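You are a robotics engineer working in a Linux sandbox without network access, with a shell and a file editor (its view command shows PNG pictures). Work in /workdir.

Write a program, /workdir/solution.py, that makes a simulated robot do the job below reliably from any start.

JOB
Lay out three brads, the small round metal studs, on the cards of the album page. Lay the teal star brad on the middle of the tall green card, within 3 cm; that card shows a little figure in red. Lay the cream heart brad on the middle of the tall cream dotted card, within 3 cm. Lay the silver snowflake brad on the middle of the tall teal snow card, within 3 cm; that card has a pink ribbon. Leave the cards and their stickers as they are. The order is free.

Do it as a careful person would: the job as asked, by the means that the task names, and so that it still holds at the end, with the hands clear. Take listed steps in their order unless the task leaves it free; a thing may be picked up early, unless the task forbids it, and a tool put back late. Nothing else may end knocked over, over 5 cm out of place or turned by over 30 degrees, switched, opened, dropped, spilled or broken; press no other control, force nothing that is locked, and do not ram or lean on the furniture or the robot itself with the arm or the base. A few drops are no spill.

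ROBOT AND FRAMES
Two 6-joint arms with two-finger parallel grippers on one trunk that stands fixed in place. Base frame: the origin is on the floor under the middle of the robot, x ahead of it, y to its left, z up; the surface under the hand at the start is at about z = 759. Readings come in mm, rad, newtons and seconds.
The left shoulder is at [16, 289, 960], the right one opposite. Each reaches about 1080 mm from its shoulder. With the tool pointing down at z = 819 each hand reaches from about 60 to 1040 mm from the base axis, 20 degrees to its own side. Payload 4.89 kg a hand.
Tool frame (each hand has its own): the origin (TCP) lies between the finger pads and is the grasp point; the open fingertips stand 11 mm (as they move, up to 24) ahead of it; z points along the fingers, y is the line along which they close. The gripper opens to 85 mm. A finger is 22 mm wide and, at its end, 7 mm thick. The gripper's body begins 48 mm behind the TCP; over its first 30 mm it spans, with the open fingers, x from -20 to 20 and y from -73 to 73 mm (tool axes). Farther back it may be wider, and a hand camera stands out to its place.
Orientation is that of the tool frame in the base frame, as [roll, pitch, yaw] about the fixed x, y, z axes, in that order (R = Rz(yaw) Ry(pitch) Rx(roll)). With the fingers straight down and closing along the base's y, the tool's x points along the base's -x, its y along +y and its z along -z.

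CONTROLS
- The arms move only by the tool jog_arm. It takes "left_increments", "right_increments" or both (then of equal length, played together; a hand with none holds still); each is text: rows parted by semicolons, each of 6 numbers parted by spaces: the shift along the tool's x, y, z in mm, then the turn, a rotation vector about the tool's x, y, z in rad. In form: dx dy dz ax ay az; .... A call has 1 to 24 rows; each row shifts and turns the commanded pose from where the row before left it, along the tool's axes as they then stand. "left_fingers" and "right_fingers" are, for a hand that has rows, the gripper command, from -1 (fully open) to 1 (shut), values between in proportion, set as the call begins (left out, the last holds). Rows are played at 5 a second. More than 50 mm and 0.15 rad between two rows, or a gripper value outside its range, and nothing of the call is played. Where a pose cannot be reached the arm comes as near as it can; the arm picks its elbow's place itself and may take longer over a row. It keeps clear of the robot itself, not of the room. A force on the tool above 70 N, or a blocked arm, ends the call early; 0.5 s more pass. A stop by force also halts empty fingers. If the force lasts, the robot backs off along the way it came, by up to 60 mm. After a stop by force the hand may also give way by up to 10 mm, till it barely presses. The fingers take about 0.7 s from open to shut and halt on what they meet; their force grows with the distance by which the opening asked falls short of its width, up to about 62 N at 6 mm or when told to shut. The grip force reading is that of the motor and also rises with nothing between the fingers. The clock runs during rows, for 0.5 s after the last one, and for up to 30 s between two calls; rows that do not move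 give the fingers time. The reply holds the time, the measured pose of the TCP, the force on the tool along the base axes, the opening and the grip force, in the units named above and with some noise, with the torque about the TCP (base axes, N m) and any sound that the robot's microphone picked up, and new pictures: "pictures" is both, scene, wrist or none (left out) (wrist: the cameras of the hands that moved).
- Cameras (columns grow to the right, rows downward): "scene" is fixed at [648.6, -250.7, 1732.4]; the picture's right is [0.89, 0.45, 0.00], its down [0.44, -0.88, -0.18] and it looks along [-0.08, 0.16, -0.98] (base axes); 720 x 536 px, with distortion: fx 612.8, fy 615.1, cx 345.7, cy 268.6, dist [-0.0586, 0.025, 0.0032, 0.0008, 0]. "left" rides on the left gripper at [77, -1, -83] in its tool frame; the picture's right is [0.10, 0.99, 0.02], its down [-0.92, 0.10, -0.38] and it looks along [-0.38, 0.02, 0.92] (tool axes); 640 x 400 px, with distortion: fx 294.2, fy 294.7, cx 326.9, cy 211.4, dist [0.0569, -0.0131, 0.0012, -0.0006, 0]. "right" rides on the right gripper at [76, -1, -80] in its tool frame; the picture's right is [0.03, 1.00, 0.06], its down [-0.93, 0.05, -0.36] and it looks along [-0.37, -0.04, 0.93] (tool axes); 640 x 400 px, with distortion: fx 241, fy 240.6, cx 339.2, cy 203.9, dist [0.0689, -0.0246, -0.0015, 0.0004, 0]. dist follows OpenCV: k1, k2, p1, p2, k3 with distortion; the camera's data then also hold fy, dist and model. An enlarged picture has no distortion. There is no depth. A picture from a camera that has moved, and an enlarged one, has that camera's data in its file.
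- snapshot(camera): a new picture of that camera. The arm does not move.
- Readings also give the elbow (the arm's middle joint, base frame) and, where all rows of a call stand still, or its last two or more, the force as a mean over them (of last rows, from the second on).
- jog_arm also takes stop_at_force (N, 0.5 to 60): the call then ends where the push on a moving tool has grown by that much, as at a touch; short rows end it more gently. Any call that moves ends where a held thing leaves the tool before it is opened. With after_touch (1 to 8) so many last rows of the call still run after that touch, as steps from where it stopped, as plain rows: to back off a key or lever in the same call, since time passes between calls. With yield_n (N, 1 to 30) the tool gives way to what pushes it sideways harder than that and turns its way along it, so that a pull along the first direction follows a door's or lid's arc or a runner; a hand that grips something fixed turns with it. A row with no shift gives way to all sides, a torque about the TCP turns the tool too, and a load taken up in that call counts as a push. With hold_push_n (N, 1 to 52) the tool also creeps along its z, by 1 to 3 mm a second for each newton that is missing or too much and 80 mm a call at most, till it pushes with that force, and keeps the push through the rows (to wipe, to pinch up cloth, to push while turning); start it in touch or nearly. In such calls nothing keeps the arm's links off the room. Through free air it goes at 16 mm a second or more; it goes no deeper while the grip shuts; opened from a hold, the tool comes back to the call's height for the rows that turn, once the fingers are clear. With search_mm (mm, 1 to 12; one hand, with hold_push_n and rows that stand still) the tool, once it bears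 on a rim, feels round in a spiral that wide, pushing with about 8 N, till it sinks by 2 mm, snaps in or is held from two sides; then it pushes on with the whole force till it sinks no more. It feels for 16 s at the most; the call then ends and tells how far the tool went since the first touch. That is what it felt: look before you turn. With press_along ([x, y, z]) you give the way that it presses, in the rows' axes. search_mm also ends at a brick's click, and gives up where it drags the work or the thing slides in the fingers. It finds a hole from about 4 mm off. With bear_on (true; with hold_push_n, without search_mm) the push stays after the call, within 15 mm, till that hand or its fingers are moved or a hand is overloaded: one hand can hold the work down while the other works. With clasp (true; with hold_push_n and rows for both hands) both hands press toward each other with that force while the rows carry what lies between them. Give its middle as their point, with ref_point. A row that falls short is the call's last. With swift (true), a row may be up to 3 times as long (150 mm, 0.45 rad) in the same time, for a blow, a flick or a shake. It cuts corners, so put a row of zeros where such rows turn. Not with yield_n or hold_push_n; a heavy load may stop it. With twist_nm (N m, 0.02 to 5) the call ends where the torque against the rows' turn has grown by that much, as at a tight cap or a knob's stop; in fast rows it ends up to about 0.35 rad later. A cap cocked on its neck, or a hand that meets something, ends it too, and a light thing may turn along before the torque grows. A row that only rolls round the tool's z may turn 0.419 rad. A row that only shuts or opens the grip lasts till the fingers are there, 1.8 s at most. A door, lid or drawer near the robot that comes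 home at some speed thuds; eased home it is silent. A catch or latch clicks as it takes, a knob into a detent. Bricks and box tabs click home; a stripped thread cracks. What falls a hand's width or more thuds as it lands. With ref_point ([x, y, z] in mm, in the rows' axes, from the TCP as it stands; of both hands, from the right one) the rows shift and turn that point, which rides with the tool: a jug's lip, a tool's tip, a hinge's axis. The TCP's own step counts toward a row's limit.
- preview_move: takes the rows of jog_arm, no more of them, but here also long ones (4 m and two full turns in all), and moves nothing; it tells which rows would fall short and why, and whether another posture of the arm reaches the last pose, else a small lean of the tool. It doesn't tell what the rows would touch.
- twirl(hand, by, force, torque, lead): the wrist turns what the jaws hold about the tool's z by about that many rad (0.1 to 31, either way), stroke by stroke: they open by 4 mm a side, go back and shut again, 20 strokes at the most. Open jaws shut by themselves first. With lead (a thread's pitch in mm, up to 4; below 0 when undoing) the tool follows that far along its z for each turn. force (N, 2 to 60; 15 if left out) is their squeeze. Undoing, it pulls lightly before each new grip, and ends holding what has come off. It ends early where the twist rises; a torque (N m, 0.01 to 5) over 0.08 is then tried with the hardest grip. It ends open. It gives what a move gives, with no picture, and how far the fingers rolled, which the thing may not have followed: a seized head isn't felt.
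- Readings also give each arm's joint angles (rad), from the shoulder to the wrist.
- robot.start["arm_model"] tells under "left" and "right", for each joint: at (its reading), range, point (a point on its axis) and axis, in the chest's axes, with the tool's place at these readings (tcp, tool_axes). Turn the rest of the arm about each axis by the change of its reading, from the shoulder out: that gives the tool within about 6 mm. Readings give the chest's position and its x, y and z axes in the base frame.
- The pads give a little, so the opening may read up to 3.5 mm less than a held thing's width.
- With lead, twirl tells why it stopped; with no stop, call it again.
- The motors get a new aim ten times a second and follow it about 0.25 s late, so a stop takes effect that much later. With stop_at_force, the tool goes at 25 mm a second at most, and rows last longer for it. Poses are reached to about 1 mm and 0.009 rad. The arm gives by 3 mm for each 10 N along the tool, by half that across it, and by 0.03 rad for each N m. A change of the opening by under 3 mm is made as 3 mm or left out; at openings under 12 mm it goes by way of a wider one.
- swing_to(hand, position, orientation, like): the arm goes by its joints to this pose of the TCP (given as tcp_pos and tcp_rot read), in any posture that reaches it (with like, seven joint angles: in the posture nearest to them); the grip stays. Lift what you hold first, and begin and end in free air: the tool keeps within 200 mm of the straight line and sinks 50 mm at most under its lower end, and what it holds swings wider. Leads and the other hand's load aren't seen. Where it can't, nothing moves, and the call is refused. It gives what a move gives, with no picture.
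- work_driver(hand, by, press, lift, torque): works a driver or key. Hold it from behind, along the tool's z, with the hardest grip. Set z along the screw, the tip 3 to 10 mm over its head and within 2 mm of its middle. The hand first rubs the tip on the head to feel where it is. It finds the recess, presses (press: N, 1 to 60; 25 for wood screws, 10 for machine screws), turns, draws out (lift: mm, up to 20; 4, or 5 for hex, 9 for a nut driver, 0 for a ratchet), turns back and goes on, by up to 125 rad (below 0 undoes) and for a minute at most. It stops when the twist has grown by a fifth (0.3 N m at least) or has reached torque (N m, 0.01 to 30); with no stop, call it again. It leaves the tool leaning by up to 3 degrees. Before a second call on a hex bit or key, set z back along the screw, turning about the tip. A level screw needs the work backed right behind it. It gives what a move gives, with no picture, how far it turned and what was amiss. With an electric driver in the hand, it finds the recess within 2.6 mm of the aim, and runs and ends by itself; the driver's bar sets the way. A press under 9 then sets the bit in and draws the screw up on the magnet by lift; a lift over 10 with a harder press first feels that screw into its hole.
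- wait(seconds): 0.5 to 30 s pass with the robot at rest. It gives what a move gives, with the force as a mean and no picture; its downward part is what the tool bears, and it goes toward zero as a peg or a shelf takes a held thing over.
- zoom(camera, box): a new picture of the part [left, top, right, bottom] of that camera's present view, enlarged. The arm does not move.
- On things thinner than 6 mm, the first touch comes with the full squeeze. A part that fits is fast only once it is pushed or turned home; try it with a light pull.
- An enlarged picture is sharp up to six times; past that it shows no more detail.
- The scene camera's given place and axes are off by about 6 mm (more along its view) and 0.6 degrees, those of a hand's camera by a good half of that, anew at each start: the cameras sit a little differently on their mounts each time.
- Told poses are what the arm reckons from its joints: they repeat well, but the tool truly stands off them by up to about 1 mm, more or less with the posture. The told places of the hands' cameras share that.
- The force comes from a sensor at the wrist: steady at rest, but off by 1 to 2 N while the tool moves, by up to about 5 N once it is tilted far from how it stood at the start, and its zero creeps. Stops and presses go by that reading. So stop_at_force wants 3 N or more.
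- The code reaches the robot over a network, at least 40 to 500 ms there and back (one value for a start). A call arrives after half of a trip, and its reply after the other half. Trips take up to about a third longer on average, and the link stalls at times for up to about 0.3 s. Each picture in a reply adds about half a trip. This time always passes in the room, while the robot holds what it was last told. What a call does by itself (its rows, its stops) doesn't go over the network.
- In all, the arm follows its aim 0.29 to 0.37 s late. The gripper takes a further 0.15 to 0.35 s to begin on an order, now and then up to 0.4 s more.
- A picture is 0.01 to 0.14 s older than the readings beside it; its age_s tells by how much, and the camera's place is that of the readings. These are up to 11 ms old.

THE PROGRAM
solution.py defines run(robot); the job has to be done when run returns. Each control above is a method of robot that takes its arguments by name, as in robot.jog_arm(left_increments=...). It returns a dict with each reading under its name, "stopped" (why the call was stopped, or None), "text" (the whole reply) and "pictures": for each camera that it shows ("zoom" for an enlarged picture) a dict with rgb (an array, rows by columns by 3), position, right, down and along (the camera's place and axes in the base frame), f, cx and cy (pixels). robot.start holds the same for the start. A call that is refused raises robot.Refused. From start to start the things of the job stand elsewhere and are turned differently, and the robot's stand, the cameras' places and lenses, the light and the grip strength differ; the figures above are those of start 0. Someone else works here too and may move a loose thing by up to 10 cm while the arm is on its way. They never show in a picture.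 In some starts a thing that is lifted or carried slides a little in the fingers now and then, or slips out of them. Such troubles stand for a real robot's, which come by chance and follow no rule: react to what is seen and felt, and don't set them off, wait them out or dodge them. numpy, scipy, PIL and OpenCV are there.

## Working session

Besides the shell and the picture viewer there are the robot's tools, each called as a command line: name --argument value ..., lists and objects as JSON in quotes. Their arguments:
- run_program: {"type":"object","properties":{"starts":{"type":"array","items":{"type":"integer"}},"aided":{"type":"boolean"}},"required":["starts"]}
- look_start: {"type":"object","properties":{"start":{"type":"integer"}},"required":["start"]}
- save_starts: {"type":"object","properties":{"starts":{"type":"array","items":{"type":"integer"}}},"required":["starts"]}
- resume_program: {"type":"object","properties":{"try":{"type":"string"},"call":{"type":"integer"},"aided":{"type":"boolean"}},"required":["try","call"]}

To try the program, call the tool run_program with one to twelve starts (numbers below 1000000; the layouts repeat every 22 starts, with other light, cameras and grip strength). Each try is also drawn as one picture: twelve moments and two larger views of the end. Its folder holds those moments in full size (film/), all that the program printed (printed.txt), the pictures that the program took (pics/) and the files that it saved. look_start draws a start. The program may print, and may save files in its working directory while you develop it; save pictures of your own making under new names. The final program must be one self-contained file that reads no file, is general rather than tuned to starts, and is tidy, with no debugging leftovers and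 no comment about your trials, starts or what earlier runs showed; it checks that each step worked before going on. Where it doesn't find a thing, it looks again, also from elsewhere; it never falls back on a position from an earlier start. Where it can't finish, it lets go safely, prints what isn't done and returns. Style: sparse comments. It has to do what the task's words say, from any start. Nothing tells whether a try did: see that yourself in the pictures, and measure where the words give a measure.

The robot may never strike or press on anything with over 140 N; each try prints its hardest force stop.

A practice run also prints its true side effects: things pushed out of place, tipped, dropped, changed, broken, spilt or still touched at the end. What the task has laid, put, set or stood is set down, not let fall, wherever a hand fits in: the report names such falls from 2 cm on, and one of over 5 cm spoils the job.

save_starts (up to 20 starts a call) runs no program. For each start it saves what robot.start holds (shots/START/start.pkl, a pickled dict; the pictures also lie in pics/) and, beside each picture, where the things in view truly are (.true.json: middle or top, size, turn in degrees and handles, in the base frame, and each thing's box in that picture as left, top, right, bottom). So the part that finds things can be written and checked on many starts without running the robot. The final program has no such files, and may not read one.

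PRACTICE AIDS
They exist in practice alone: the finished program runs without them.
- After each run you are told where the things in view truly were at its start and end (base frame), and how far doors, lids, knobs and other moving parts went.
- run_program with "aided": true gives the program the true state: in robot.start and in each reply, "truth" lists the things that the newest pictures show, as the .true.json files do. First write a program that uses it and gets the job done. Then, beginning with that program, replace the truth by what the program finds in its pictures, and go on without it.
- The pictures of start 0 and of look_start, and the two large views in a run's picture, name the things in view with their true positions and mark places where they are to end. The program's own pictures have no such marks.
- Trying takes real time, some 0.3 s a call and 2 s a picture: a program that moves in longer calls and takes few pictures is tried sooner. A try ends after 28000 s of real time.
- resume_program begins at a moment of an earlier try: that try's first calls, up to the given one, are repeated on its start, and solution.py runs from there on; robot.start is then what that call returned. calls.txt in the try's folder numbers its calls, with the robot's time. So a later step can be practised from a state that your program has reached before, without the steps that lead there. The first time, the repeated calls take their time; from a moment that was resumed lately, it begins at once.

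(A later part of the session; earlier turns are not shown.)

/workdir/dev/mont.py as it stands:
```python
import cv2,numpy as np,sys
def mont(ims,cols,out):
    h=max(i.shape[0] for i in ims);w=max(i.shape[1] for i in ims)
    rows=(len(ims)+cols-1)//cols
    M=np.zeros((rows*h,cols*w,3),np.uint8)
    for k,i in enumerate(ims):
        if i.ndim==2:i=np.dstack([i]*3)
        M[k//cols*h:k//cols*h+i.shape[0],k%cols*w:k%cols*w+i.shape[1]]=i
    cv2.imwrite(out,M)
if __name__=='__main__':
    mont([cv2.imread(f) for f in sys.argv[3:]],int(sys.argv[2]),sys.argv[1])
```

View /workdir/dev/m1.png

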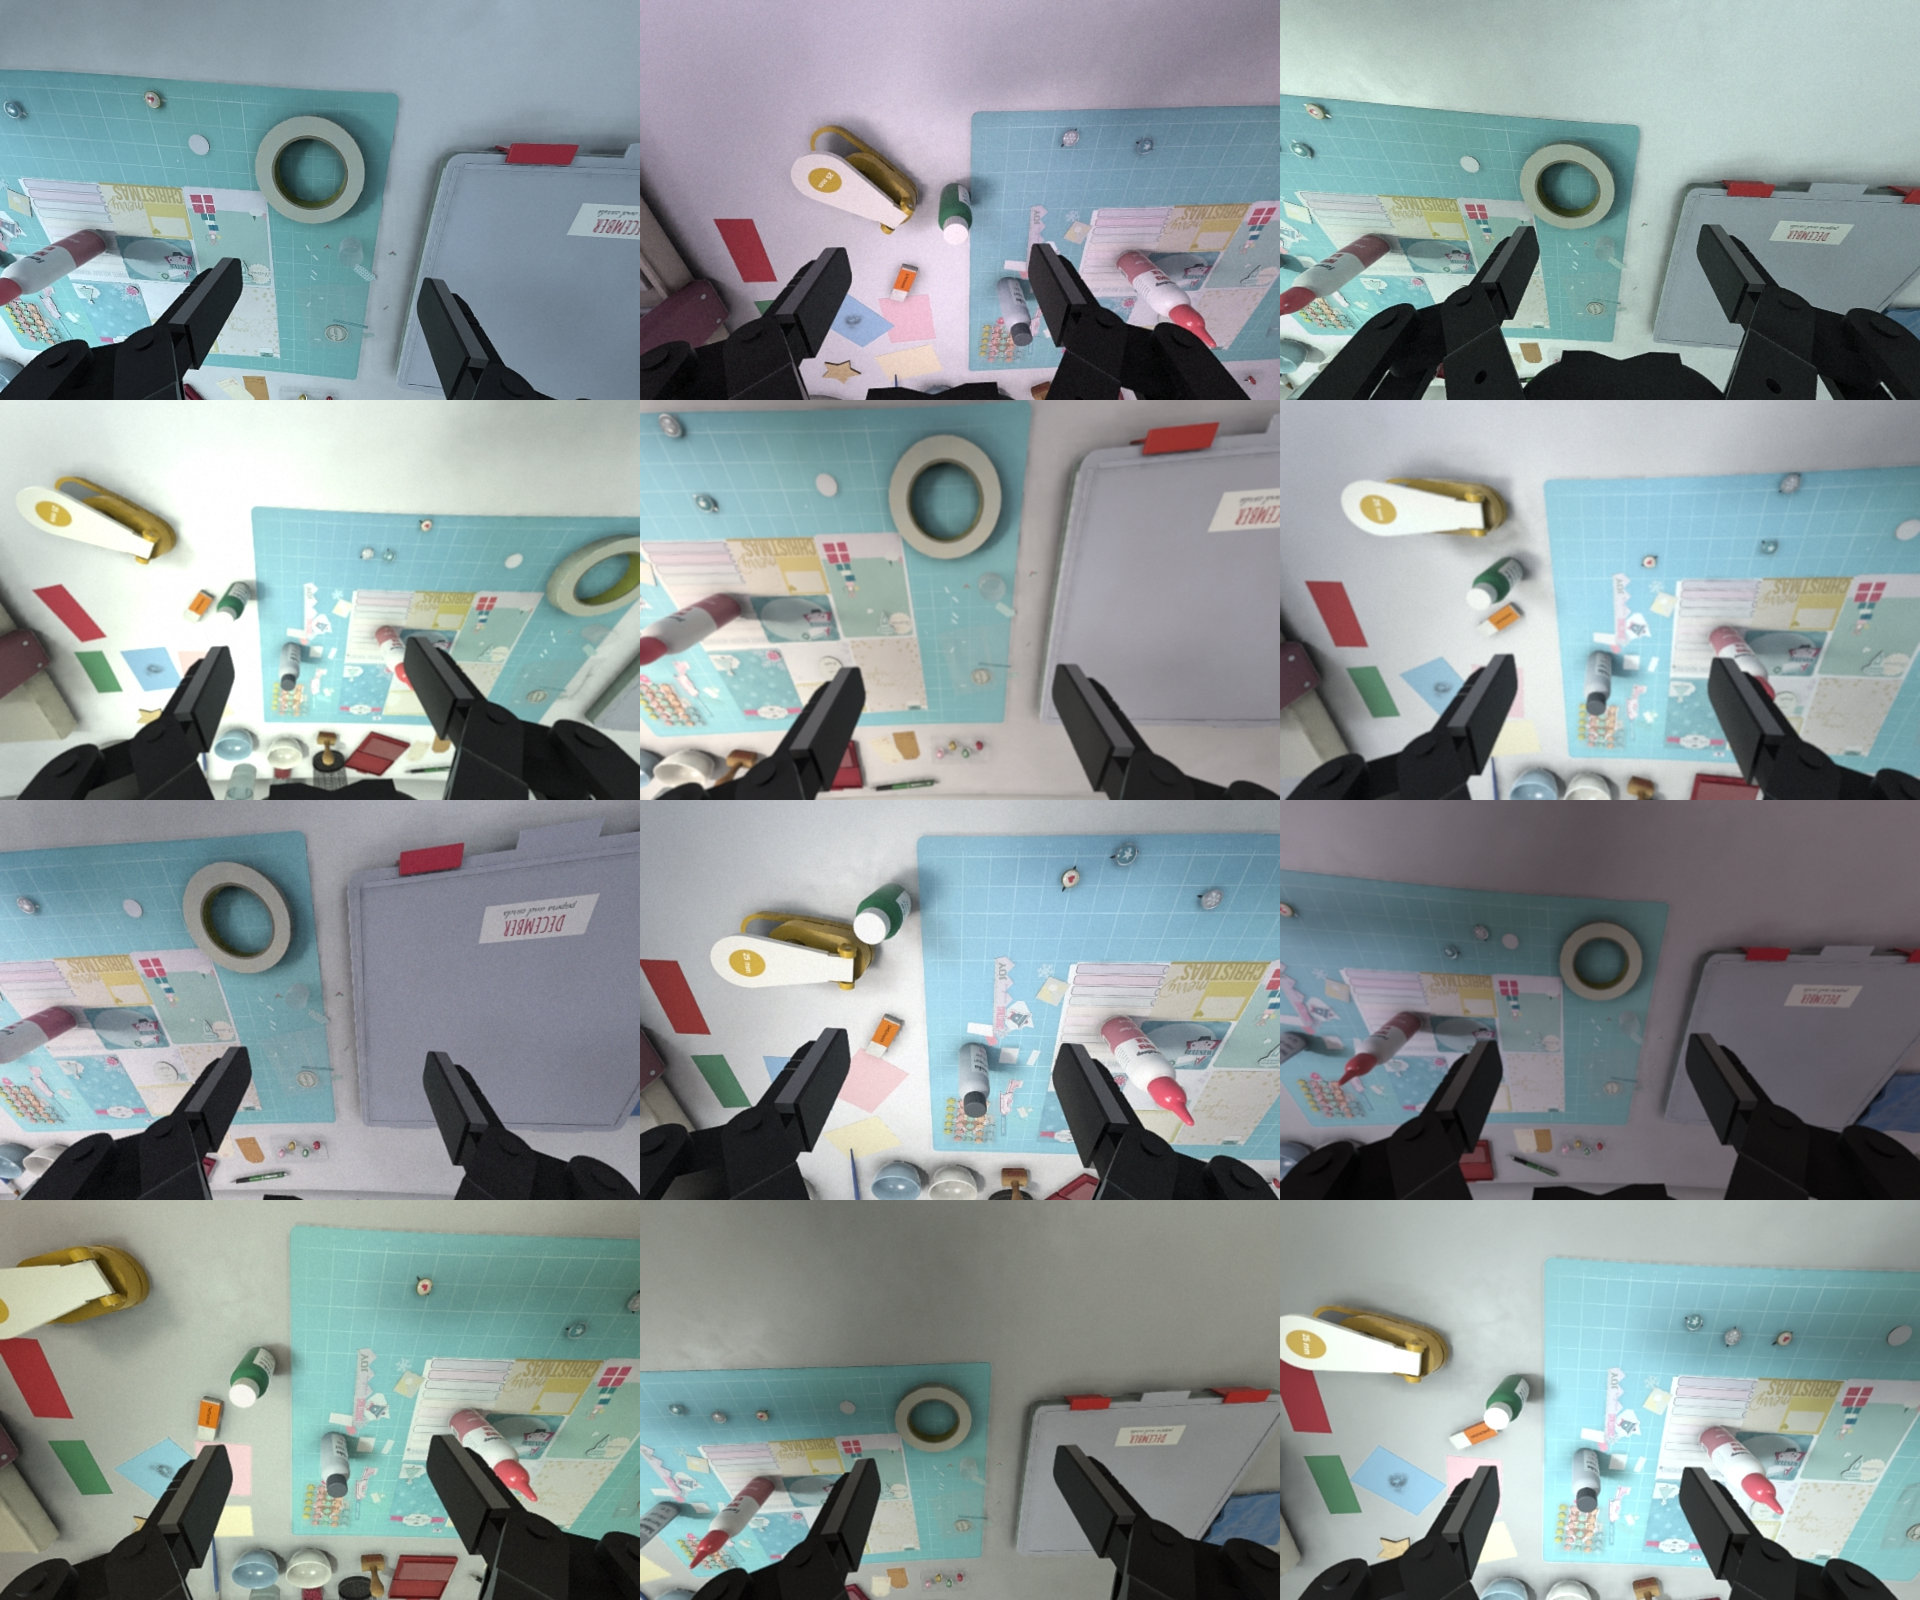

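```bash
cd /workdir; cat > solution.py <<'E'
import numpy as np, cv2, pickle
from scipy.spatial.transform import Rotation as Rot
DOWN=np.diag([-1.,1,-1])
def ori(yaw): return Rot.from_euler('z',yaw).as_matrix()@DOWN
class A:
    def __init__(s,robot,h): s.r=robot;s.h=h;s.last=robot.start
    @property
    def p(s): return np.array(s.last[s.h+'_tcp_pos'])
    @property
    def R(s): return Rot.from_euler('xyz',s.last[s.h+'_tcp_rot']).as_matrix()
    def jog(s,rows,fingers=None,**k):
        k[s.h+'_increments']='; '.join(' '.join('%.4f'%v for v in r) for r in rows)
        if fingers is not None:k[s.h+'_fingers']=fingers
        s.last=s.r.jog_arm(**k);L=s.last
        print(L['t'],L['stopped'],s.p,L[s.h+'_tcp_rot'],L[s.h+'_wrist_force'],L[s.h+'_opening'],L[s.h+'_grasp_force'])
        return L
    def go(s,p,R=None,step=40,**k):
        R0=s.R;R=R0 if R is None else R
        d=np.array(p)-s.p;w=Rot.from_matrix(R0.T@R).as_rotvec()
        n=int(max(1,np.ceil(np.linalg.norm(d)/step),np.ceil(np.linalg.norm(w)/.14)))
        rows=[np.r_[(R0@Rot.from_rotvec(w*i/n).as_matrix()).T@d/n,w/n] for i in range(n)]
        print('go',np.round(p,1));return s.jog(rows,**k)
def run(robot):
    T={t['name']:t for t in robot.start['truth']}
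    print(robot.start['truth'][:2])
    pics=[]
    a=A(robot,'right')
    def snap(c='right'):
        r=robot.snapshot(camera=c);pics.append(r);return r
    def zoom(c,b):
        r=robot.zoom(camera=c,box=b);pics.append(r);print({k:(v if k!='rgb' else v.shape) for k,v in r['pictures']['zoom'].items()},r.keys());return r
    zoom('scene',[240,180,620,480])
    zoom('scene',[240,230,400,370])
    for nm in ['cream heart brad','silver snowflake brad','teal star brad']:
        b=np.array(T[nm]['centre'])
        a.go(b+[0,0,70],ori(0),fingers=0.2)
        r=snap();bx=[t for t in r['truth'] if t['name']==nm][0]['box'];c=[(bx[0]+bx[2])//2,(bx[1]+bx[3])//2]
        zoom('right',[c[0]-50,c[1]-50,c[0]+50,c[1]+50])
    print(r['text'])
    a.go(b+[0,0,35],ori(0));snap();snap('scene')
    for f in (1,0.6,0.2,-0.2):
        a.jog([[0]*6]*5,fingers=f)
        r=a.go(b+[0,0,10],step=2,stop_at_force=4);print(r['text'])
        a.jog([[0]*6]*3)
        snap()
        for i in range(4): a.jog([[0,0,-.5,0,0,0]]+[[0]*6]*2)
        a.go(b+[0,0,30],ori(0))
    a.jog([[0]*6]*5,fingers=0.2)
    a.go(b+[0,0,10],step=2,stop_at_force=4)
    a.jog([[0,0,-2,0,0,0]])
    a.jog([[0]*6]*6,fingers=1);snap()
    a.go(a.p+[0,0,30]);snap();zoom('right',[260,200,420,360])
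    l=A(robot,'left')
    l.go(b+[0,260,120],Rot.from_euler('x',-0.7).as_matrix()@ori(0));snap('left')
    a.go(a.p-[0,0,22])
    a.go(a.p-[0,0,20],step=2,stop_at_force=4)
    a.jog([[0]*6]*6,fingers=.3);snap()
    a.go(a.p+[0,0,50]);snap()
    print(robot.preview_move(right_increments='-400 200 0 0 0 0'))
    pickle.dump(pics,open('pics.pkl','wb'))
E
```

```text
(no output)
```

run_program --starts '[0]' --aided true

```text
start 0: the program crashed; ended at 3 s after 4 calls; force stops 0; side effects: none; picture: runs/003_start0/film.png
truly, at the start (base frame, mm): teal star brad middle [529.0, -260.0, 764.0], turned -171.0 degrees; green mouse card middle [696.0, -1.0, 762.0], turned -96.0 degrees; cream heart brad middle [514.0, -84.0, 764.0], turned -117.0 degrees; cream dotted card middle [852.0, -9.0, 762.0], turned -96.0 degrees; silver snowflake brad middle [546.0, -156.0, 764.0], turned 3.0 degrees; teal snow card middle [839.0, -217.0, 762.0], turned -96.0 degrees; red tip cap middle [692.0, -188.0, 884.0], turned -96.0 degrees; masking tape roll middle [602.0, 117.0, 771.0], turned -96.0 degrees; white paint cap middle [556.0, -481.0, 841.0], turned -152.0 degrees; frosted snowflake middle [609.0, -274.0, 761.0], turned -96.0 degrees; white foam dot middle [568.0, -8.0, 762.0], turned -96.0 degrees; yellow square cutout middle [635.0, -265.0, 762.0], turned -96.0 degrees; zigzag border cutout middle [640.0, -322.0, 762.0], turned -96.0 degrees; dark grey cap middle [718.0, -362.0, 843.0], turned -96.0 degrees; small frosted pot middle [706.0, 161.0, 775.0], turned -96.0 degrees; white glue bottle middle [692.0, -188.0, 825.0], turned -96.0 degrees
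truly, at the end (base frame, mm): teal star brad middle [529.0, -260.0, 764.0], turned -171.0 degrees; green mouse card middle [696.0, -1.0, 762.0], turned -96.0 degrees; cream heart brad middle [514.0, -84.0, 764.0], turned -117.0 degrees; cream dotted card middle [852.0, -9.0, 762.0], turned -96.0 degrees; silver snowflake brad middle [546.0, -156.0, 764.0], turned 3.0 degrees; teal snow card middle [839.0, -217.0, 762.0], turned -96.0 degrees; cream heart brad short prong middle [517.0, -79.0, 761.0], turned to 90.0 degrees (shut 0.0, open 90.0); cream heart brad long prong middle [511.0, -89.0, 761.0], turned to 90.0 degrees (shut 0.0, open 90.0); silver snowflake brad long prong middle [552.0, -156.0, 761.0], turned to 90.0 degrees (shut 0.0, open 90.0); white foam dot middle [568.0, -8.0, 762.0], turned -96.0 degrees; gold christmas card middle [652.0, -99.0, 762.0], turned -96.0 degrees; teal star brad short prong middle [535.0, -259.0, 761.0], turned to 90.0 degrees (shut 0.0, open 90.0); teal star brad long prong middle [524.0, -260.0, 761.0], turned to 90.0 degrees (shut 0.0, open 90.0); white glue bottle middle [692.0, -188.0, 825.0], turned -96.0 degrees; red tip cap middle [692.0, -188.0, 884.0], turned -96.0 degrees; white list card middle [682.0, -200.0, 762.0], turned -96.0 degrees
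truly, parts that move: teal star brad long prong turns from 0 (shut) to 90 (open) degrees: 90 at the start, 90 to 90 on the way, 90 at the end; teal star brad short prong turns from 0 (shut) to 90 (open) degrees: 90 at the start, 90 to 90 on the way, 90 at the end; silver snowflake brad long prong turns from 0 (shut) to 90 (open) degrees: 90 at the start, 90 to 90 on the way, 90 at the end; cream heart brad long prong turns from 0 (shut) to 90 (open) degrees: 90 at the start, 90 to 90 on the way, 90 at the end; cream heart brad short prong turns from 0 (shut) to 90 (open) degrees: 90 at the start, 90 to 90 on the way, 90 at the end
[{'name': 'teal star brad', 'centre': [529.0, -260.0, 764.0], 'size': [18.0, 18.0, 5.0], 'yaw': -171.0, 'tilt': 0, 'foot_top_z': [761.0, 766.0]}, {'name': 'green mouse card', 'centre': [696.0, -1.0, 762.0], 'size': [101.0, 150.0, 0.0], 'yaw': -96.0, 'tilt': 0, 'foot_top_z': [761.0, 762.0]}]
{'position': array([ 648.6, -250.7, 1732.4]), 'right': array([0.8937, 0.4486, 0.    ]), 'down': array([ 0.4415, -0.8796, -0.1772]), 'along': array([-0.0795,  0.1584, -0.9842]), 'f': 1093.2, 'cx': 207.0, 'cy': 160.1, 'age_s': 0.102, 'rgb': (540, 720, 3)} dict_keys(['stopped', 'text', '1.78 times; it has an f, cx and cy of its own', 'truth', 'pictures'])
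{'position': array([ 648.6, -250.7, 1732.4]), 'right': array([0.8937, 0.4486, 0.    ]), 'down': array([ 0.4415, -0.8796, -0.1772]), 'along': array([-0.0795,  0.1584, -0.9842]), 'f': 2367.3, 'cx': 459.5, 'cy': 149.2, 'age_s': 0.115, 'rgb': (540, 720, 3)} dict_keys(['stopped', 'text', '3.86 times; it has an f, cx and cy of its own', 'truth', 'pictures'])
go [514. -84. 834.]
2.9 None [513.7 -84.3 834.1] [3.14, 0.0, -3.14] [0.0, -0.8, 0.2] 34.4 0.0
Traceback (most recent call last):
  File "solution.py", line 37, in run
    r=snap();bx=[t for t in r['truth'] if t['name']==nm][0]['box'];c=[(bx[0]+bx[2])//2,(bx[1]+bx[3])//2]
                ~~~~~~~~~~~~~~~~~~~~~~~~~~~~~~~~~~~~~~~~~~~^^^^^^^
KeyError: 'box'
```

```bash
cd /workdir; python3 - <<'E'
s=open('solution.py').read()
s=s.replace("""bx=[t for t in r['truth'] if t['name']==nm][0]['box'];c=[(bx[0]+bx[2])//2,(bx[1]+bx[3])//2]""","""p=r['pictures']['right'];q=b-p['position'];c=[int(p['cx']+p['f']*(q@p['right'])/(q@p['along'])),int(p['cy']+p['f']*(q@p['down'])/(q@p['along']))]""")
open('solution.py','w').write(s)
E
```

```text
(no output)
```

run_program --starts '[0]' --aided true

```text
start 0: the program ran to its end; ended at 81 s after 67 calls; force stops 0; side effects: none; picture: runs/004_start0/film.png
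truly, at the start (base frame, mm): teal star brad middle [529.0, -260.0, 764.0], turned -171.0 degrees; green mouse card middle [696.0, -1.0, 762.0], turned -96.0 degrees; cream heart brad middle [514.0, -84.0, 764.0], turned -117.0 degrees; cream dotted card middle [852.0, -9.0, 762.0], turned -96.0 degrees; silver snowflake brad middle [546.0, -156.0, 764.0], turned 3.0 degrees; teal snow card middle [839.0, -217.0, 762.0], turned -96.0 degrees; red tip cap middle [692.0, -188.0, 884.0], turned -96.0 degrees; masking tape roll middle [602.0, 117.0, 771.0], turned -96.0 degrees; white paint cap middle [556.0, -481.0, 841.0], turned -152.0 degrees; frosted snowflake middle [609.0, -274.0, 761.0], turned -96.0 degrees; white foam dot middle [568.0, -8.0, 762.0], turned -96.0 degrees; yellow square cutout middle [635.0, -265.0, 762.0], turned -96.0 degrees; zigzag border cutout middle [640.0, -322.0, 762.0], turned -96.0 degrees; dark grey cap middle [718.0, -362.0, 843.0], turned -96.0 degrees; small frosted pot middle [706.0, 161.0, 775.0], turned -96.0 degrees; white glue bottle middle [692.0, -188.0, 825.0], turned -96.0 degrees
truly, at the end (base frame, mm): teal star brad middle [530.0, -260.0, 764.0], turned -169.0 degrees; green mouse card middle [696.0, -1.0, 762.0], turned -96.0 degrees; cream heart brad middle [514.0, -84.0, 764.0], turned -117.0 degrees; cream dotted card middle [852.0, -9.0, 762.0], turned -96.0 degrees; silver snowflake brad middle [546.0, -156.0, 764.0], turned 3.0 degrees; teal snow card middle [839.0, -217.0, 762.0], turned -96.0 degrees; teal star brad long prong middle [524.0, -262.0, 761.0], turned to 90.1 degrees (shut 0.0, open 90.0); frosted snowflake middle [609.0, -274.0, 761.0], turned -96.0 degrees; white foam dot middle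 [568.0, -8.0, 762.0], turned -96.0 degrees; yellow square cutout middle [635.0, -265.0, 762.0], turned -96.0 degrees; zigzag border cutout middle [640.0, -322.0, 762.0], turned -96.0 degrees; cream heart brad long prong middle [511.0, -89.0, 761.0], turned to 90.0 degrees (shut 0.0, open 90.0); large backing scrap middle [666.0, -300.0, 761.0], turned -96.0 degrees; blue bell cutout middle [671.0, -304.0, 762.0], turned -96.0 degrees; masking tape roll middle [602.0, 117.0, 771.0], turned -96.0 degrees; white glue bottle middle [692.0, -188.0, 825.0], turned -96.0 degrees
truly, parts that move: teal star brad long prong turns from 0 (shut) to 90 (open) degrees: 90 at the start, 90 to 90.1 on the way, 90.1 at the end; teal star brad short prong turns from 0 (shut) to 90 (open) degrees: 90 at the start, 90 to 90.1 on the way, 90.1 at the end; silver snowflake brad long prong turns from 0 (shut) to 90 (open) degrees: 90 at the start, 90 to 90 on the way, 90 at the end; cream heart brad long prong turns from 0 (shut) to 90 (open) degrees: 90 at the start, 90 to 90 on the way, 90 at the end; cream heart brad short prong turns from 0 (shut) to 90 (open) degrees: 90 at the start, 90 to 90 on the way, 90 at the end; silver snowflake brad short prong turns from 0 (shut) to 90 (open) degrees: 90 at the start, 90 to 90 on the way, 90 at the end
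] rad about the base axes)', 'truth': [{'name': 'teal star brad', 'centre': [530.0, -260.0, 764.0], 'size': [18.0, 18.0, 5.0], 'yaw': -169.0, 'tilt': 0, 'foot_top_z': [761.0, 766.0]}, {'name': 'green mouse card', 'centre': [696.0, -1.0, 762.0], 'size': [101.0, 150.0, 0.0], 'yaw': -96.0, 'tilt': 0, 'foot_top_z': [761.0, 762.0]}, {'name': 'cream heart brad', 'centre': [514.0, -84.0, 764.0], 'size': [16.0, 16.0, 5.0], 'yaw': -117.0, 'tilt': 0, 'foot_top_z': [761.0, 766.0]}, {'name': 'cream dotted card', 'centre': [852.0, -9.0, 762.0], 'size': [105.0, 154.0, 0.0], 'yaw': -96.0, 'tilt': 0, 'foot_top_z': [761.0, 762.0]}, {'name': 'silver snowflake brad', 'centre': [546.0, -156.0, 764.0], 'size': [18.0, 18.0, 5.0], 'yaw': 3.0, 'tilt': 0, 'foot_top_z': [761.0, 766.0]}, {'name': 'teal snow card', 'centre': [839.0, -217.0, 762.0], 'size': [103.0, 150.0, 0.0], 'yaw': -96.0, 'tilt': 0, 'foot_top_z': [761.0, 762.0]}, {'name': 'teal star brad long prong', 'centre': [524.0, -262.0, 761.0], 'moves': 'turns', 'axis': [-0.19, 0.98, 0.0], 'pivot': [530.0, -260.0, 761.0], 'now': 90.1, 'shut_open': [0.0, 90.0]}, {'name': 'frosted snowflake', 'centre': [609.0, -274.0, 761.0], 'size': [20.0, 19.0, 0.0], 'yaw': -96.0, 'tilt': 0, 'foot_top_z': [761.0, 761.0]}, {'name': 'white foam dot', 'centre': [568.0, -8.0, 762.0], 'size': [20.0, 20.0, 2.0], 'yaw': -96.0, 'tilt': 0, 'foot_top_z': [761.0, 763.0]}, {'name': 'yellow square cutout', 'centre': [635.0, -265.0, 762.0], 'size': [36.0, 39.0, 1.0], 'yaw': -96.0, 'tilt': 1, 'foot_top_z': [761.0, 762.0]}, {'name': 'zigzag border cutout', 'centre': [640.0, -322.0, 762.0], 'size': [27.0, 113.0, 1.0], 'yaw': -96.0, 'tilt': 0, 'foot_top_z': [761.0, 762.0]}, {'name': 'cream heart brad long prong', 'centre': [511.0, -89.0, 761.0], 'moves': 'turns', 'axis': [-0.89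, 0.46, 0.0], 'pivot': [514.0, -84.0, 761.0], 'now': 90.0, 'shut_open': [0.0, 90.0]}, {'name': 'large backing scrap', 'centre': [666.0, -300.0, 761.0], 'size': [36.0, 43.0, 0.0], 'yaw': -96.0, 'tilt': 0, 'foot_top_z': [761.0, 761.0]}, {'name': 'blue bell cutout', 'centre': [671.0, -304.0, 762.0], 'size': [31.0, 29.0, 1.0], 'yaw': -96.0, 'tilt': 0, 'foot_top_z': [761.0, 762.0]}, {'name': 'masking tape roll', 'centre': [602.0, 117.0, 771.0], 'size': [123.0, 123.0, 20.0], 'yaw': -96.0, 'tilt': 0, 'foot_top_z': [761.0, 781.0]}, {'name': 'white glue bottle', 'centre': [692.0, -188.0, 825.0], 'size': [38.0, 38.0, 126.0], 'yaw': -96.0, 'tilt': 0, 'foot_top_z': [762.0, 888.0]}], 'pictures': {}}
```

```bash
cd /workdir; cut -c1-600 runs/004_start0/printed.txt; ls runs/004_start0 runs/004_start0/pics; python3 dev/mont.py dev/m1.png 3 $(ls runs/004_start0/pics/*.png | grep -v 000_ | head -9);  python3 dev/mont.py dev/m2.png 3 $(ls runs/004_start0/pics/*.png | grep -v 000_| tail -n +10)
```

```text
[{'name': 'teal star brad', 'centre': [529.0, -260.0, 764.0], 'size': [18.0, 18.0, 5.0], 'yaw': -171.0, 'tilt': 0, 'foot_top_z': [761.0, 766.0]}, {'name': 'green mouse card', 'centre': [696.0, -1.0, 762.0], 'size': [101.0, 150.0, 0.0], 'yaw': -96.0, 'tilt': 0, 'foot_top_z': [761.0, 762.0]}]
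{'position': array([ 648.6, -250.7, 1732.4]), 'right': array([0.8937, 0.4486, 0.    ]), 'down': array([ 0.4415, -0.8796, -0.1772]), 'along': array([-0.0795,  0.1584, -0.9842]), 'f': 1093.2, 'cx': 207.0, 'cy': 160.1, 'age_s': 0.102, 'rgb': (540, 720, 3)} dict_keys(['stopped', 'text', '1.78 times; it has an f, cx and cy of its own', 'truth', 'pictures'])
{'position': array([ 648.6, -250.7, 1732.4]), 'right': array([0.8937, 0.4486, 0.    ]), 'down': array([ 0.4415, -0.8796, -0.1772]), 'along': array([-0.0795,  0.1584, -0.9842]), 'f': 2367.3, 'cx': 459.5, 'cy': 149.2, 'age_s': 0.115, 'rgb': (540, 720, 3)} dict_keys(['stopped', 'text', '3.86 times; it has an f, cx and cy of its own', 'truth', 'pictures'])
go [514. -84. 834.]
2.9 None [513.7 -84.3 834.1] [3.14, 0.0, -3.14] [0.0, -0.8, 0.2] 34.4 0.0
{'position': array([437.9, -85.2, 913.8]), 'right': array([-0.0315,  0.9977, -0.0606]), 'down': array([0.9299, 0.0515, 0.364 ]), 'along': array([ 0.3662, -0.0449, -0.9294]), 'f': 958.8, 'cx': 277.4, 'cy': 106.8, 'age_s': 0.116, 'rgb': (397, 640, 3)} dict_keys(['stopped', 'text', '3.98 times; it has an f, cx and cy of its own', 'truth', 'pictures'])
go [ 546. -156.  834.]
4.7 None [ 545.8 -155.8  834.4] [3.14, -0.002, -3.14] [-0.1, -0.1, -0.1] 34.4 0.0
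{'position': array([ 469.6, -157.2,  914.2]), 'right': array([-0.0317,  0.9977, -0.0607]), 'down': array([0.9299, 0.0517, 0.364 ]), 'along': array([ 0.3663, -0.0449, -0.9294]), 'f': 958.8, 'cx': 277.4, 'cy': 106.8, 'age_s': 0.1, 'rgb': (397, 640, 3)} dict_keys(['stopped', 'text', '3.98 times; it has an f, cx and cy of its own', 'truth', 'pictures'])
go [ 529. -260.  834.]
6.7 None [ 529.  -260.7  834.5] [3.14, 0.0, -3.14] [0.2, 0.0, 0.1] 34.4 0.0
{'position': array([ 452.7, -261.5,  914.2]), 'right': array([-0.0318,  0.9977, -0.0606]), 'down': array([0.9299, 0.0517, 0.3641]), 'along': array([ 0.3665, -0.0448, -0.9294]), 'f': 958.8, 'cx': 273.4, 'cy': 106.8, 'age_s': 0.094, 'rgb': (397, 640, 3)} dict_keys(['stopped', 'text', '3.98 times; it has an f, cx and cy of its own', 'truth', 'pictures'])
taken
go [ 529. -260.  799.]
8.3 None [ 528.9 -259.8  798.6] [-3.133, 0.002, 3.135] [0.5, -0.4, 0.6] 34.4 0.0
11.3 None [ 528.9 -259.9  798.6] [-3.133, 0.002, 3.135] [0.3, -0.1, 0.6] 0.0 49.7
go [ 529. -260.  774.]
13.3 stopped in row 7 (right hand): the force on the tool changed by as much as was asked; the commanded pose now lies on the row's line, as far along as the tool got [ 529.3 -260.   790.3] [-3.133, 0.002, 3.135] [0.4, 0.3, 1.2] 0.0 51.6
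t: 13.3
left_tcp_pos: [549.1, 112.5, 1030.5]
left_tcp_rot: [3.14, -0.002, -3.141]
left_wrist_force: [0.3, 0.0, -0.1]
left_ft_torque: [0.02, 0.03, 0.01]
left_opening: 85.2
left_grasp_force: 0.0
left_joint angles: [0.328, 0.201, 0.0, 1.639, 1.836, 1.571, 0.326]
left_elbow: [137.9, 386.1, 1377.0]
right_tcp_pos: [529.3, -260.0, 790.3]
right_tcp_rot: [-3.133, 0.002, 3.135]
right_wrist_force: [0.4, 0.3, 1.2]
right_ft_torque: [-0.04, 0.04, 0.0]
right_opening: 0.0
right_grasp_force: 51.6
right_joint angles: [0.059, 0.375, 0.0, 2.166, 2.543, 1.58, 0.066]
right_elbow: [215.0, -404.0, 1355.1]
right joints allow a turn about the tool's z of: [2.967, -2.967]
chest position: [-0.2, -0.2, 960.0]
chest axes: [[1.0, 0.0, 0.0], [0.0, 1.0, 0.0], [0.0, 0.0, 1.0]]
stopped in row 7 (right hand): the force on the tool changed by as much as was asked; the commanded pose now lies on the row's line, as far along as the tool got
14.7 None [ 529.3 -260.   790.4] [-3.133, 0.002, 3.135] [0.2, 0.0, 1.1] 0.0 51.7
16.4 None [ 529.3 -260.   790.4] [-3.133, 0.002, 3.135] [0.3, 0.2, 0.9] 0.0 51.9
17.9 None [ 529.1 -259.9  791.2] [-3.133, 0.002, 3.135] [0.5, 0.4, 0.6] 0.0 50.2
19.3 None [ 529.1 -259.9  791.2] [-3.133, 0.002, 3.135] [0.1, -0.3, 0.3] 0.0 49.9
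20.8 None [ 529.2 -260.   792.2] [-3.133, 0.004, 3.135] [0.0, 0.1, 0.1] 0.0 49.3
go [ 529. -260.  794.]
21.8 None [ 529.1 -259.4  794.3] [-3.142, -0.002, -3.14] [-0.1, -0.2, -0.1] 0.0 49.6
24.0 None [ 529.1 -259.4  794.3] [-3.14, -0.002, -3.14] [0.0, 0.0, -0.3] 16.8 0.1
go [ 529. -260.  774.]
26.1 stopped in row 7 (right hand): the force on the tool changed by as much as was asked; the commanded pose now lies on the row's line, as far along as the tool got [ 529.5 -259.9  787. ] [-3.142, -0.002, -3.14] [0.1, -0.3, 1.0] 16.8 0.2
t: 26.1
left_tcp_pos: [549.1, 112.5, 1030.6]
left_tcp_rot: [3.14, -0.002, -3.141]
left_wrist_force: [0.1, -0.2, 0.0]
left_ft_torque: [0.05, 0.01, 0.01]
left_opening: 85.2
left_grasp_force: 0.1
left_joint angles: [0.328, 0.201, 0.0, 1.639, 1.836, 1.571, 0.326]
left_elbow: [137.9, 386.1, 1377.0]
right_tcp_pos: [529.5, -259.9, 787.0]
right_tcp_rot: [-3.142, -0.002, -3.14]
right_wrist_force: [0.1, -0.3, 1.0]
right_ft_torque: [0.06, 0.03, 0.02]
right_opening: 16.8
right_grasp_force: 0.2
right_joint angles: [0.056, 0.382, 0.0, 2.166, 2.546, 1.571, 0.054]
right_elbow: [217.9, -403.9, 1354.1]
right joints allow a turn about the tool's z of: [2.967, -2.967]
chest position: [-0.2, -0.2, 960.0]
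chest axes: [[1.0, 0.0, 0.0], [0.0, 1.0, 0.0], [0.0, 0.0, 1.0]]
stopped in row 7 (right hand): the force on the tool changed by as much as was asked; the commanded pose now lies on the row's line, as far along as the tool got
27.5 None [ 528.7 -260.2  786.9] [-3.14, -0.002, -3.14] [0.8, -0.3, 0.7] 16.8 0.0
29.2 None [ 528.7 -260.2  786.9] [-3.14, -0.002, -3.14] [0.2, -0.1, 0.3] 16.8 0.1
30.6 None [ 528.8 -260.2  787.8] [-3.14, -0.002, -3.14] [0.6, -0.2, 0.2] 16.8 0.1
32.1 None [ 528.8 -260.2  787.8] [-3.14, -0.002, -3.14] [0.4, 0.0, 0.4] 16.8 0.1
33.5 None [ 528.7 -260.3  789. ] [-3.14, -0.002, -3.14] [0.2, -0.4, 0.0] 16.8 0.0
go [ 529. -260.  794.]
34.5 None [ 529.4 -259.6  794.2] [-3.14, 0.0, -3.14] [0.2, -0.2, 0.0] 16.8 0.0
36.8 None [ 529.5 -259.7  794.2] [3.135, -0.005, -3.14] [-0.2, -0.1, 0.0] 34.0 0.2
go [ 529. -260.  774.]
39.0 stopped in row 8 (right hand): the force on the tool changed by as much as was asked; the commanded pose now lies on the row's line, as far along as the tool got [ 529.6 -259.7  784.7] [3.136, -0.005, -3.14] [0.0, -0.4, 1.1] 34.0 0.1
t: 39.0
left_tcp_pos: [549.1, 112.5, 1030.6]
left_tcp_rot: [3.14, -0.002, -3.141]
left_wrist_force: [0.1, -0.1, 0.1]
left_ft_torque: [0.04, 0.02, 0.01]
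left_opening: 85.2
left_grasp_force: 0.1
left_joint angles: [0.328, 0.201, 0.0, 1.639, 1.836, 1.571, 0.326]
left_elbow: [137.9, 386.1, 1377.0]
right_tcp_pos: [529.6, -259.7, 784.7]
right_tcp_rot: [3.136, -0.005, -3.14]
right_wrist_force: [0.0, -0.4, 1.1]
right_ft_torque: [0.01, 0.03, 0.0]
right_opening: 34.0
right_grasp_force: 0.1
right_joint angles: [0.052, 0.389, 0.0, 2.164, 2.55, 1.564, 0.051]
right_elbow: [221.0, -405.2, 1353.0]
right joints allow a turn about the tool's z of: [2.967, -2.967]
chest position: [-0.2, -0.2, 960.0]
chest axes: [[1.0, 0.0, 0.0], [0.0, 1.0, 0.0], [0.0, 0.0, 1.0]]
stopped in row 8 (right hand): the force on the tool changed by as much as was asked; the commanded pose now lies on the row's line, as far along as the tool got
40.5 None [ 529.6 -259.7  784.7] [3.135, -0.005, -3.14] [0.3, -0.7, 0.8] 34.0 0.5
42.2 None [ 529.6 -259.7  784.7] [3.135, -0.005, -3.14] [0.4, -0.6, 0.7] 34.0 0.1
43.6 None [ 529.9 -259.7  785.6] [3.135, -0.005, -3.14] [0.2, -0.3, 0.1] 34.0 0.1
45.0 None [ 529.9 -259.7  785.6] [3.135, -0.005, -3.14] [0.2, -0.2, 0.2] 34.0 0.1
46.5 None [ 529.9 -260.   786.5] [3.135, -0.005, -3.14] [0.2, -0.2, 0.4] 34.0 0.1
go [ 529. -260.  794.]
47.5 None [ 528.2 -259.3  794. ] [-3.14, 0.0, -3.14] [0.1, -0.2, -0.1] 34.0 0.0
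49.8 None [ 528.1 -259.3  793.9] [-3.14, 0.0, -3.14] [0.1, 0.1, 0.0] 50.8 0.2
go [ 529. -260.  774.]
52.1 stopped in row 8 (right hand): the force on the tool changed by as much as was asked; the commanded pose now lies on the row's line, as far along as the tool got [ 529.  -260.2  781.8] [3.141, 0.0, -3.14] [-0.1, 0.0, 1.1] 50.8 0.0
t: 52.1
left_tcp_pos: [549.1, 112.6, 1030.5]
left_tcp_rot: [3.14, -0.002, -3.141]
left_wrist_force: [0.2, 0.0, 0.0]
left_ft_torque: [0.03, 0.03, 0.02]
left_opening: 85.2
left_grasp_force: 0.1
left_joint angles: [0.328, 0.201, 0.0, 1.639, 1.836, 1.571, 0.326]
left_elbow: [137.9, 386.1, 1377.0]
right_tcp_pos: [529.0, -260.2, 781.8]
right_tcp_rot: [3.141, 0.0, -3.14]
right_wrist_force: [-0.1, 0.0, 1.1]
right_ft_torque: [-0.01, 0.01, 0.01]
right_opening: 50.8
right_grasp_force: 0.0
right_joint angles: [0.054, 0.394, 0.0, 2.169, 2.564, 1.571, 0.052]
right_elbow: [221.9, -403.8, 1352.0]
right joints allow a turn about the tool's z of: [2.967, -2.967]
chest position: [-0.2, -0.2, 960.0]
chest axes: [[1.0, 0.0, 0.0], [0.0, 1.0, 0.0], [0.0, 0.0, 1.0]]
stopped in row 8 (right hand): the force on the tool changed by as much as was asked; the commanded pose now lies on the row's line, as far along as the tool got
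53.6 None [ 529.  -260.2  781.9] [3.141, 0.0, -3.14] [0.0, -0.1, 0.4] 50.8 0.1
55.3 None [ 529.  -260.2  781.9] [3.141, 0.0, -3.14] [0.0, -0.5, 0.5] 50.8 0.0
56.7 None [ 529.  -260.3  783. ] [-3.14, 0.0, -3.14] [0.1, -0.4, 0.3] 50.8 0.0
58.1 None [ 528.9 -260.3  783. ] [-3.14, 0.0, -3.14] [0.1, -0.3, 0.0] 50.8 0.1
59.6 None [ 528.8 -260.3  784. ] [-3.14, 0.0, -3.14] [0.1, -0.2, 0.1] 50.8 0.0
go [ 529. -260.  794.]
60.6 None [ 528.6 -260.5  793.5] [-3.14, 0.0, -3.14] [0.0, -0.3, 0.1] 50.8 0.1
62.9 None [ 528.5 -260.5  793.5] [3.138, 0.007, -3.14] [0.1, -0.4, 0.0] 34.0 0.0
go [ 529. -260.  774.]
65.0 stopped in row 7 (right hand): the force on the tool changed by as much as was asked; the commanded pose now lies on the row's line, as far along as the tool got [ 529.  -260.3  784.3] [3.14, 0.007, -3.14] [-0.4, 0.0, 0.7] 34.0 0.0
66.1 None [ 528.8 -260.4  786.3] [3.138, 0.007, -3.14] [-0.1, 0.0, 0.1] 34.0 0.0
68.9 None [ 528.8 -260.4  786.4] [3.138, 0.007, -3.14] [-0.4, -0.1, 0.2] 17.2 61.7
go [ 528.8 -260.4  816.4]
70.2 None [ 528.6 -260.4  816.5] [3.141, 0.005, -3.14] [0.1, -0.3, -0.5] 17.2 61.0
{'position': array([ 452.8, -261.4,  896.1]), 'right': array([-0.0312,  0.9977, -0.0608]), 'down': array([0.9278, 0.0516, 0.3695]), 'along': array([ 0.3718, -0.0448, -0.9272]), 'f': 608.9, 'cx': 318.0, 'cy': 9.8, 'age_s': 0.105, 'rgb': (397, 640, 3)} dict_keys(['stopped', 'text', '2.53 times; it has an f, cx and cy of its own', 'truth', 'pictures'])
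go [529.   0. 884.]
72.8 None [ 5.293e+02 -2.000e-01  8.844e+02] [-2.445, 0.005, 3.138] [0.2, 0.7, 2.7] 85.2 0.0
go [ 528.6 -260.4  794.5]
74.1 None [ 529.4 -260.2  794.8] [3.141, 0.005, -3.14] [-0.3, 0.0, 0.3] 17.2 61.6
go [ 529.4 -260.2  774.8]
76.1 stopped in row 7 (right hand): the force on the tool changed by as much as was asked; the commanded pose now lies on the row's line, as far along as the tool got [ 529.9 -260.3  786.3] [3.141, 0.005, -3.14] [0.1, -0.2, 1.6] 17.2 62.1
78.8 None [ 529.8 -260.3  786.4] [3.141, 0.005, -3.14] [0.1, -0.3, 0.7] 29.6 0.1
go [ 529.8 -260.3  836.4]
80.3 None [ 529.1 -260.2  836.8] [3.141, 0.005, -3.14] [-0.1, -0.1, -0.2] 29.6 0.1
{'stopped': None, 'text': 'right hand would fall short: row 1 (row 1: joint 3 at its end (1 is at the shoulder); short by 21.0 mm and 0.0 rad; no clear posture reaches the last pose from here; it does with the tool turned by [0.367, -0.367, 0.0] rad about the base axes)', 'right hand would fall short': 'row 1 (row 1: joint 3 at its end (1 is at the shoulder); short by 21.0 mm and 0.0 rad; no clear posture reaches the last pose from here; it does with the tool turned by [0.367, -0.367, 0.0] rad about the base axes)', 'truth': [{'name': 'teal star brad', 'centre': [530.0, -260.0, 764.0], 'size':
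runs/004_start0:
calls.txt
film
film.png
pics
pics.pkl
printed.txt
solution.py

runs/004_start0/pics:
000_left.json
000_left.png
000_right.json
000_right.png
000_scene.json
000_scene.png
001_zoom.json
001_zoom.png
002_zoom.json
002_zoom.png
004_right.json
004_right.png
005_zoom.json
005_zoom.png
007_right.json
007_right.png
008_zoom.json
008_zoom.png
011_right.json
011_right.png
012_zoom.json
012_zoom.png
014_right.json
014_right.png
015_scene.json
015_scene.png
020_right.json
020_right.png
031_right.json
031_right.png
042_right.json
042_right.png
053_right.json
053_right.png
065_right.json
065_right.png
068_right.json
068_right.png
069_zoom.json
069_zoom.png
071_left.json
071_left.png
076_right.json
076_right.png
078_right.json
078_right.png
```

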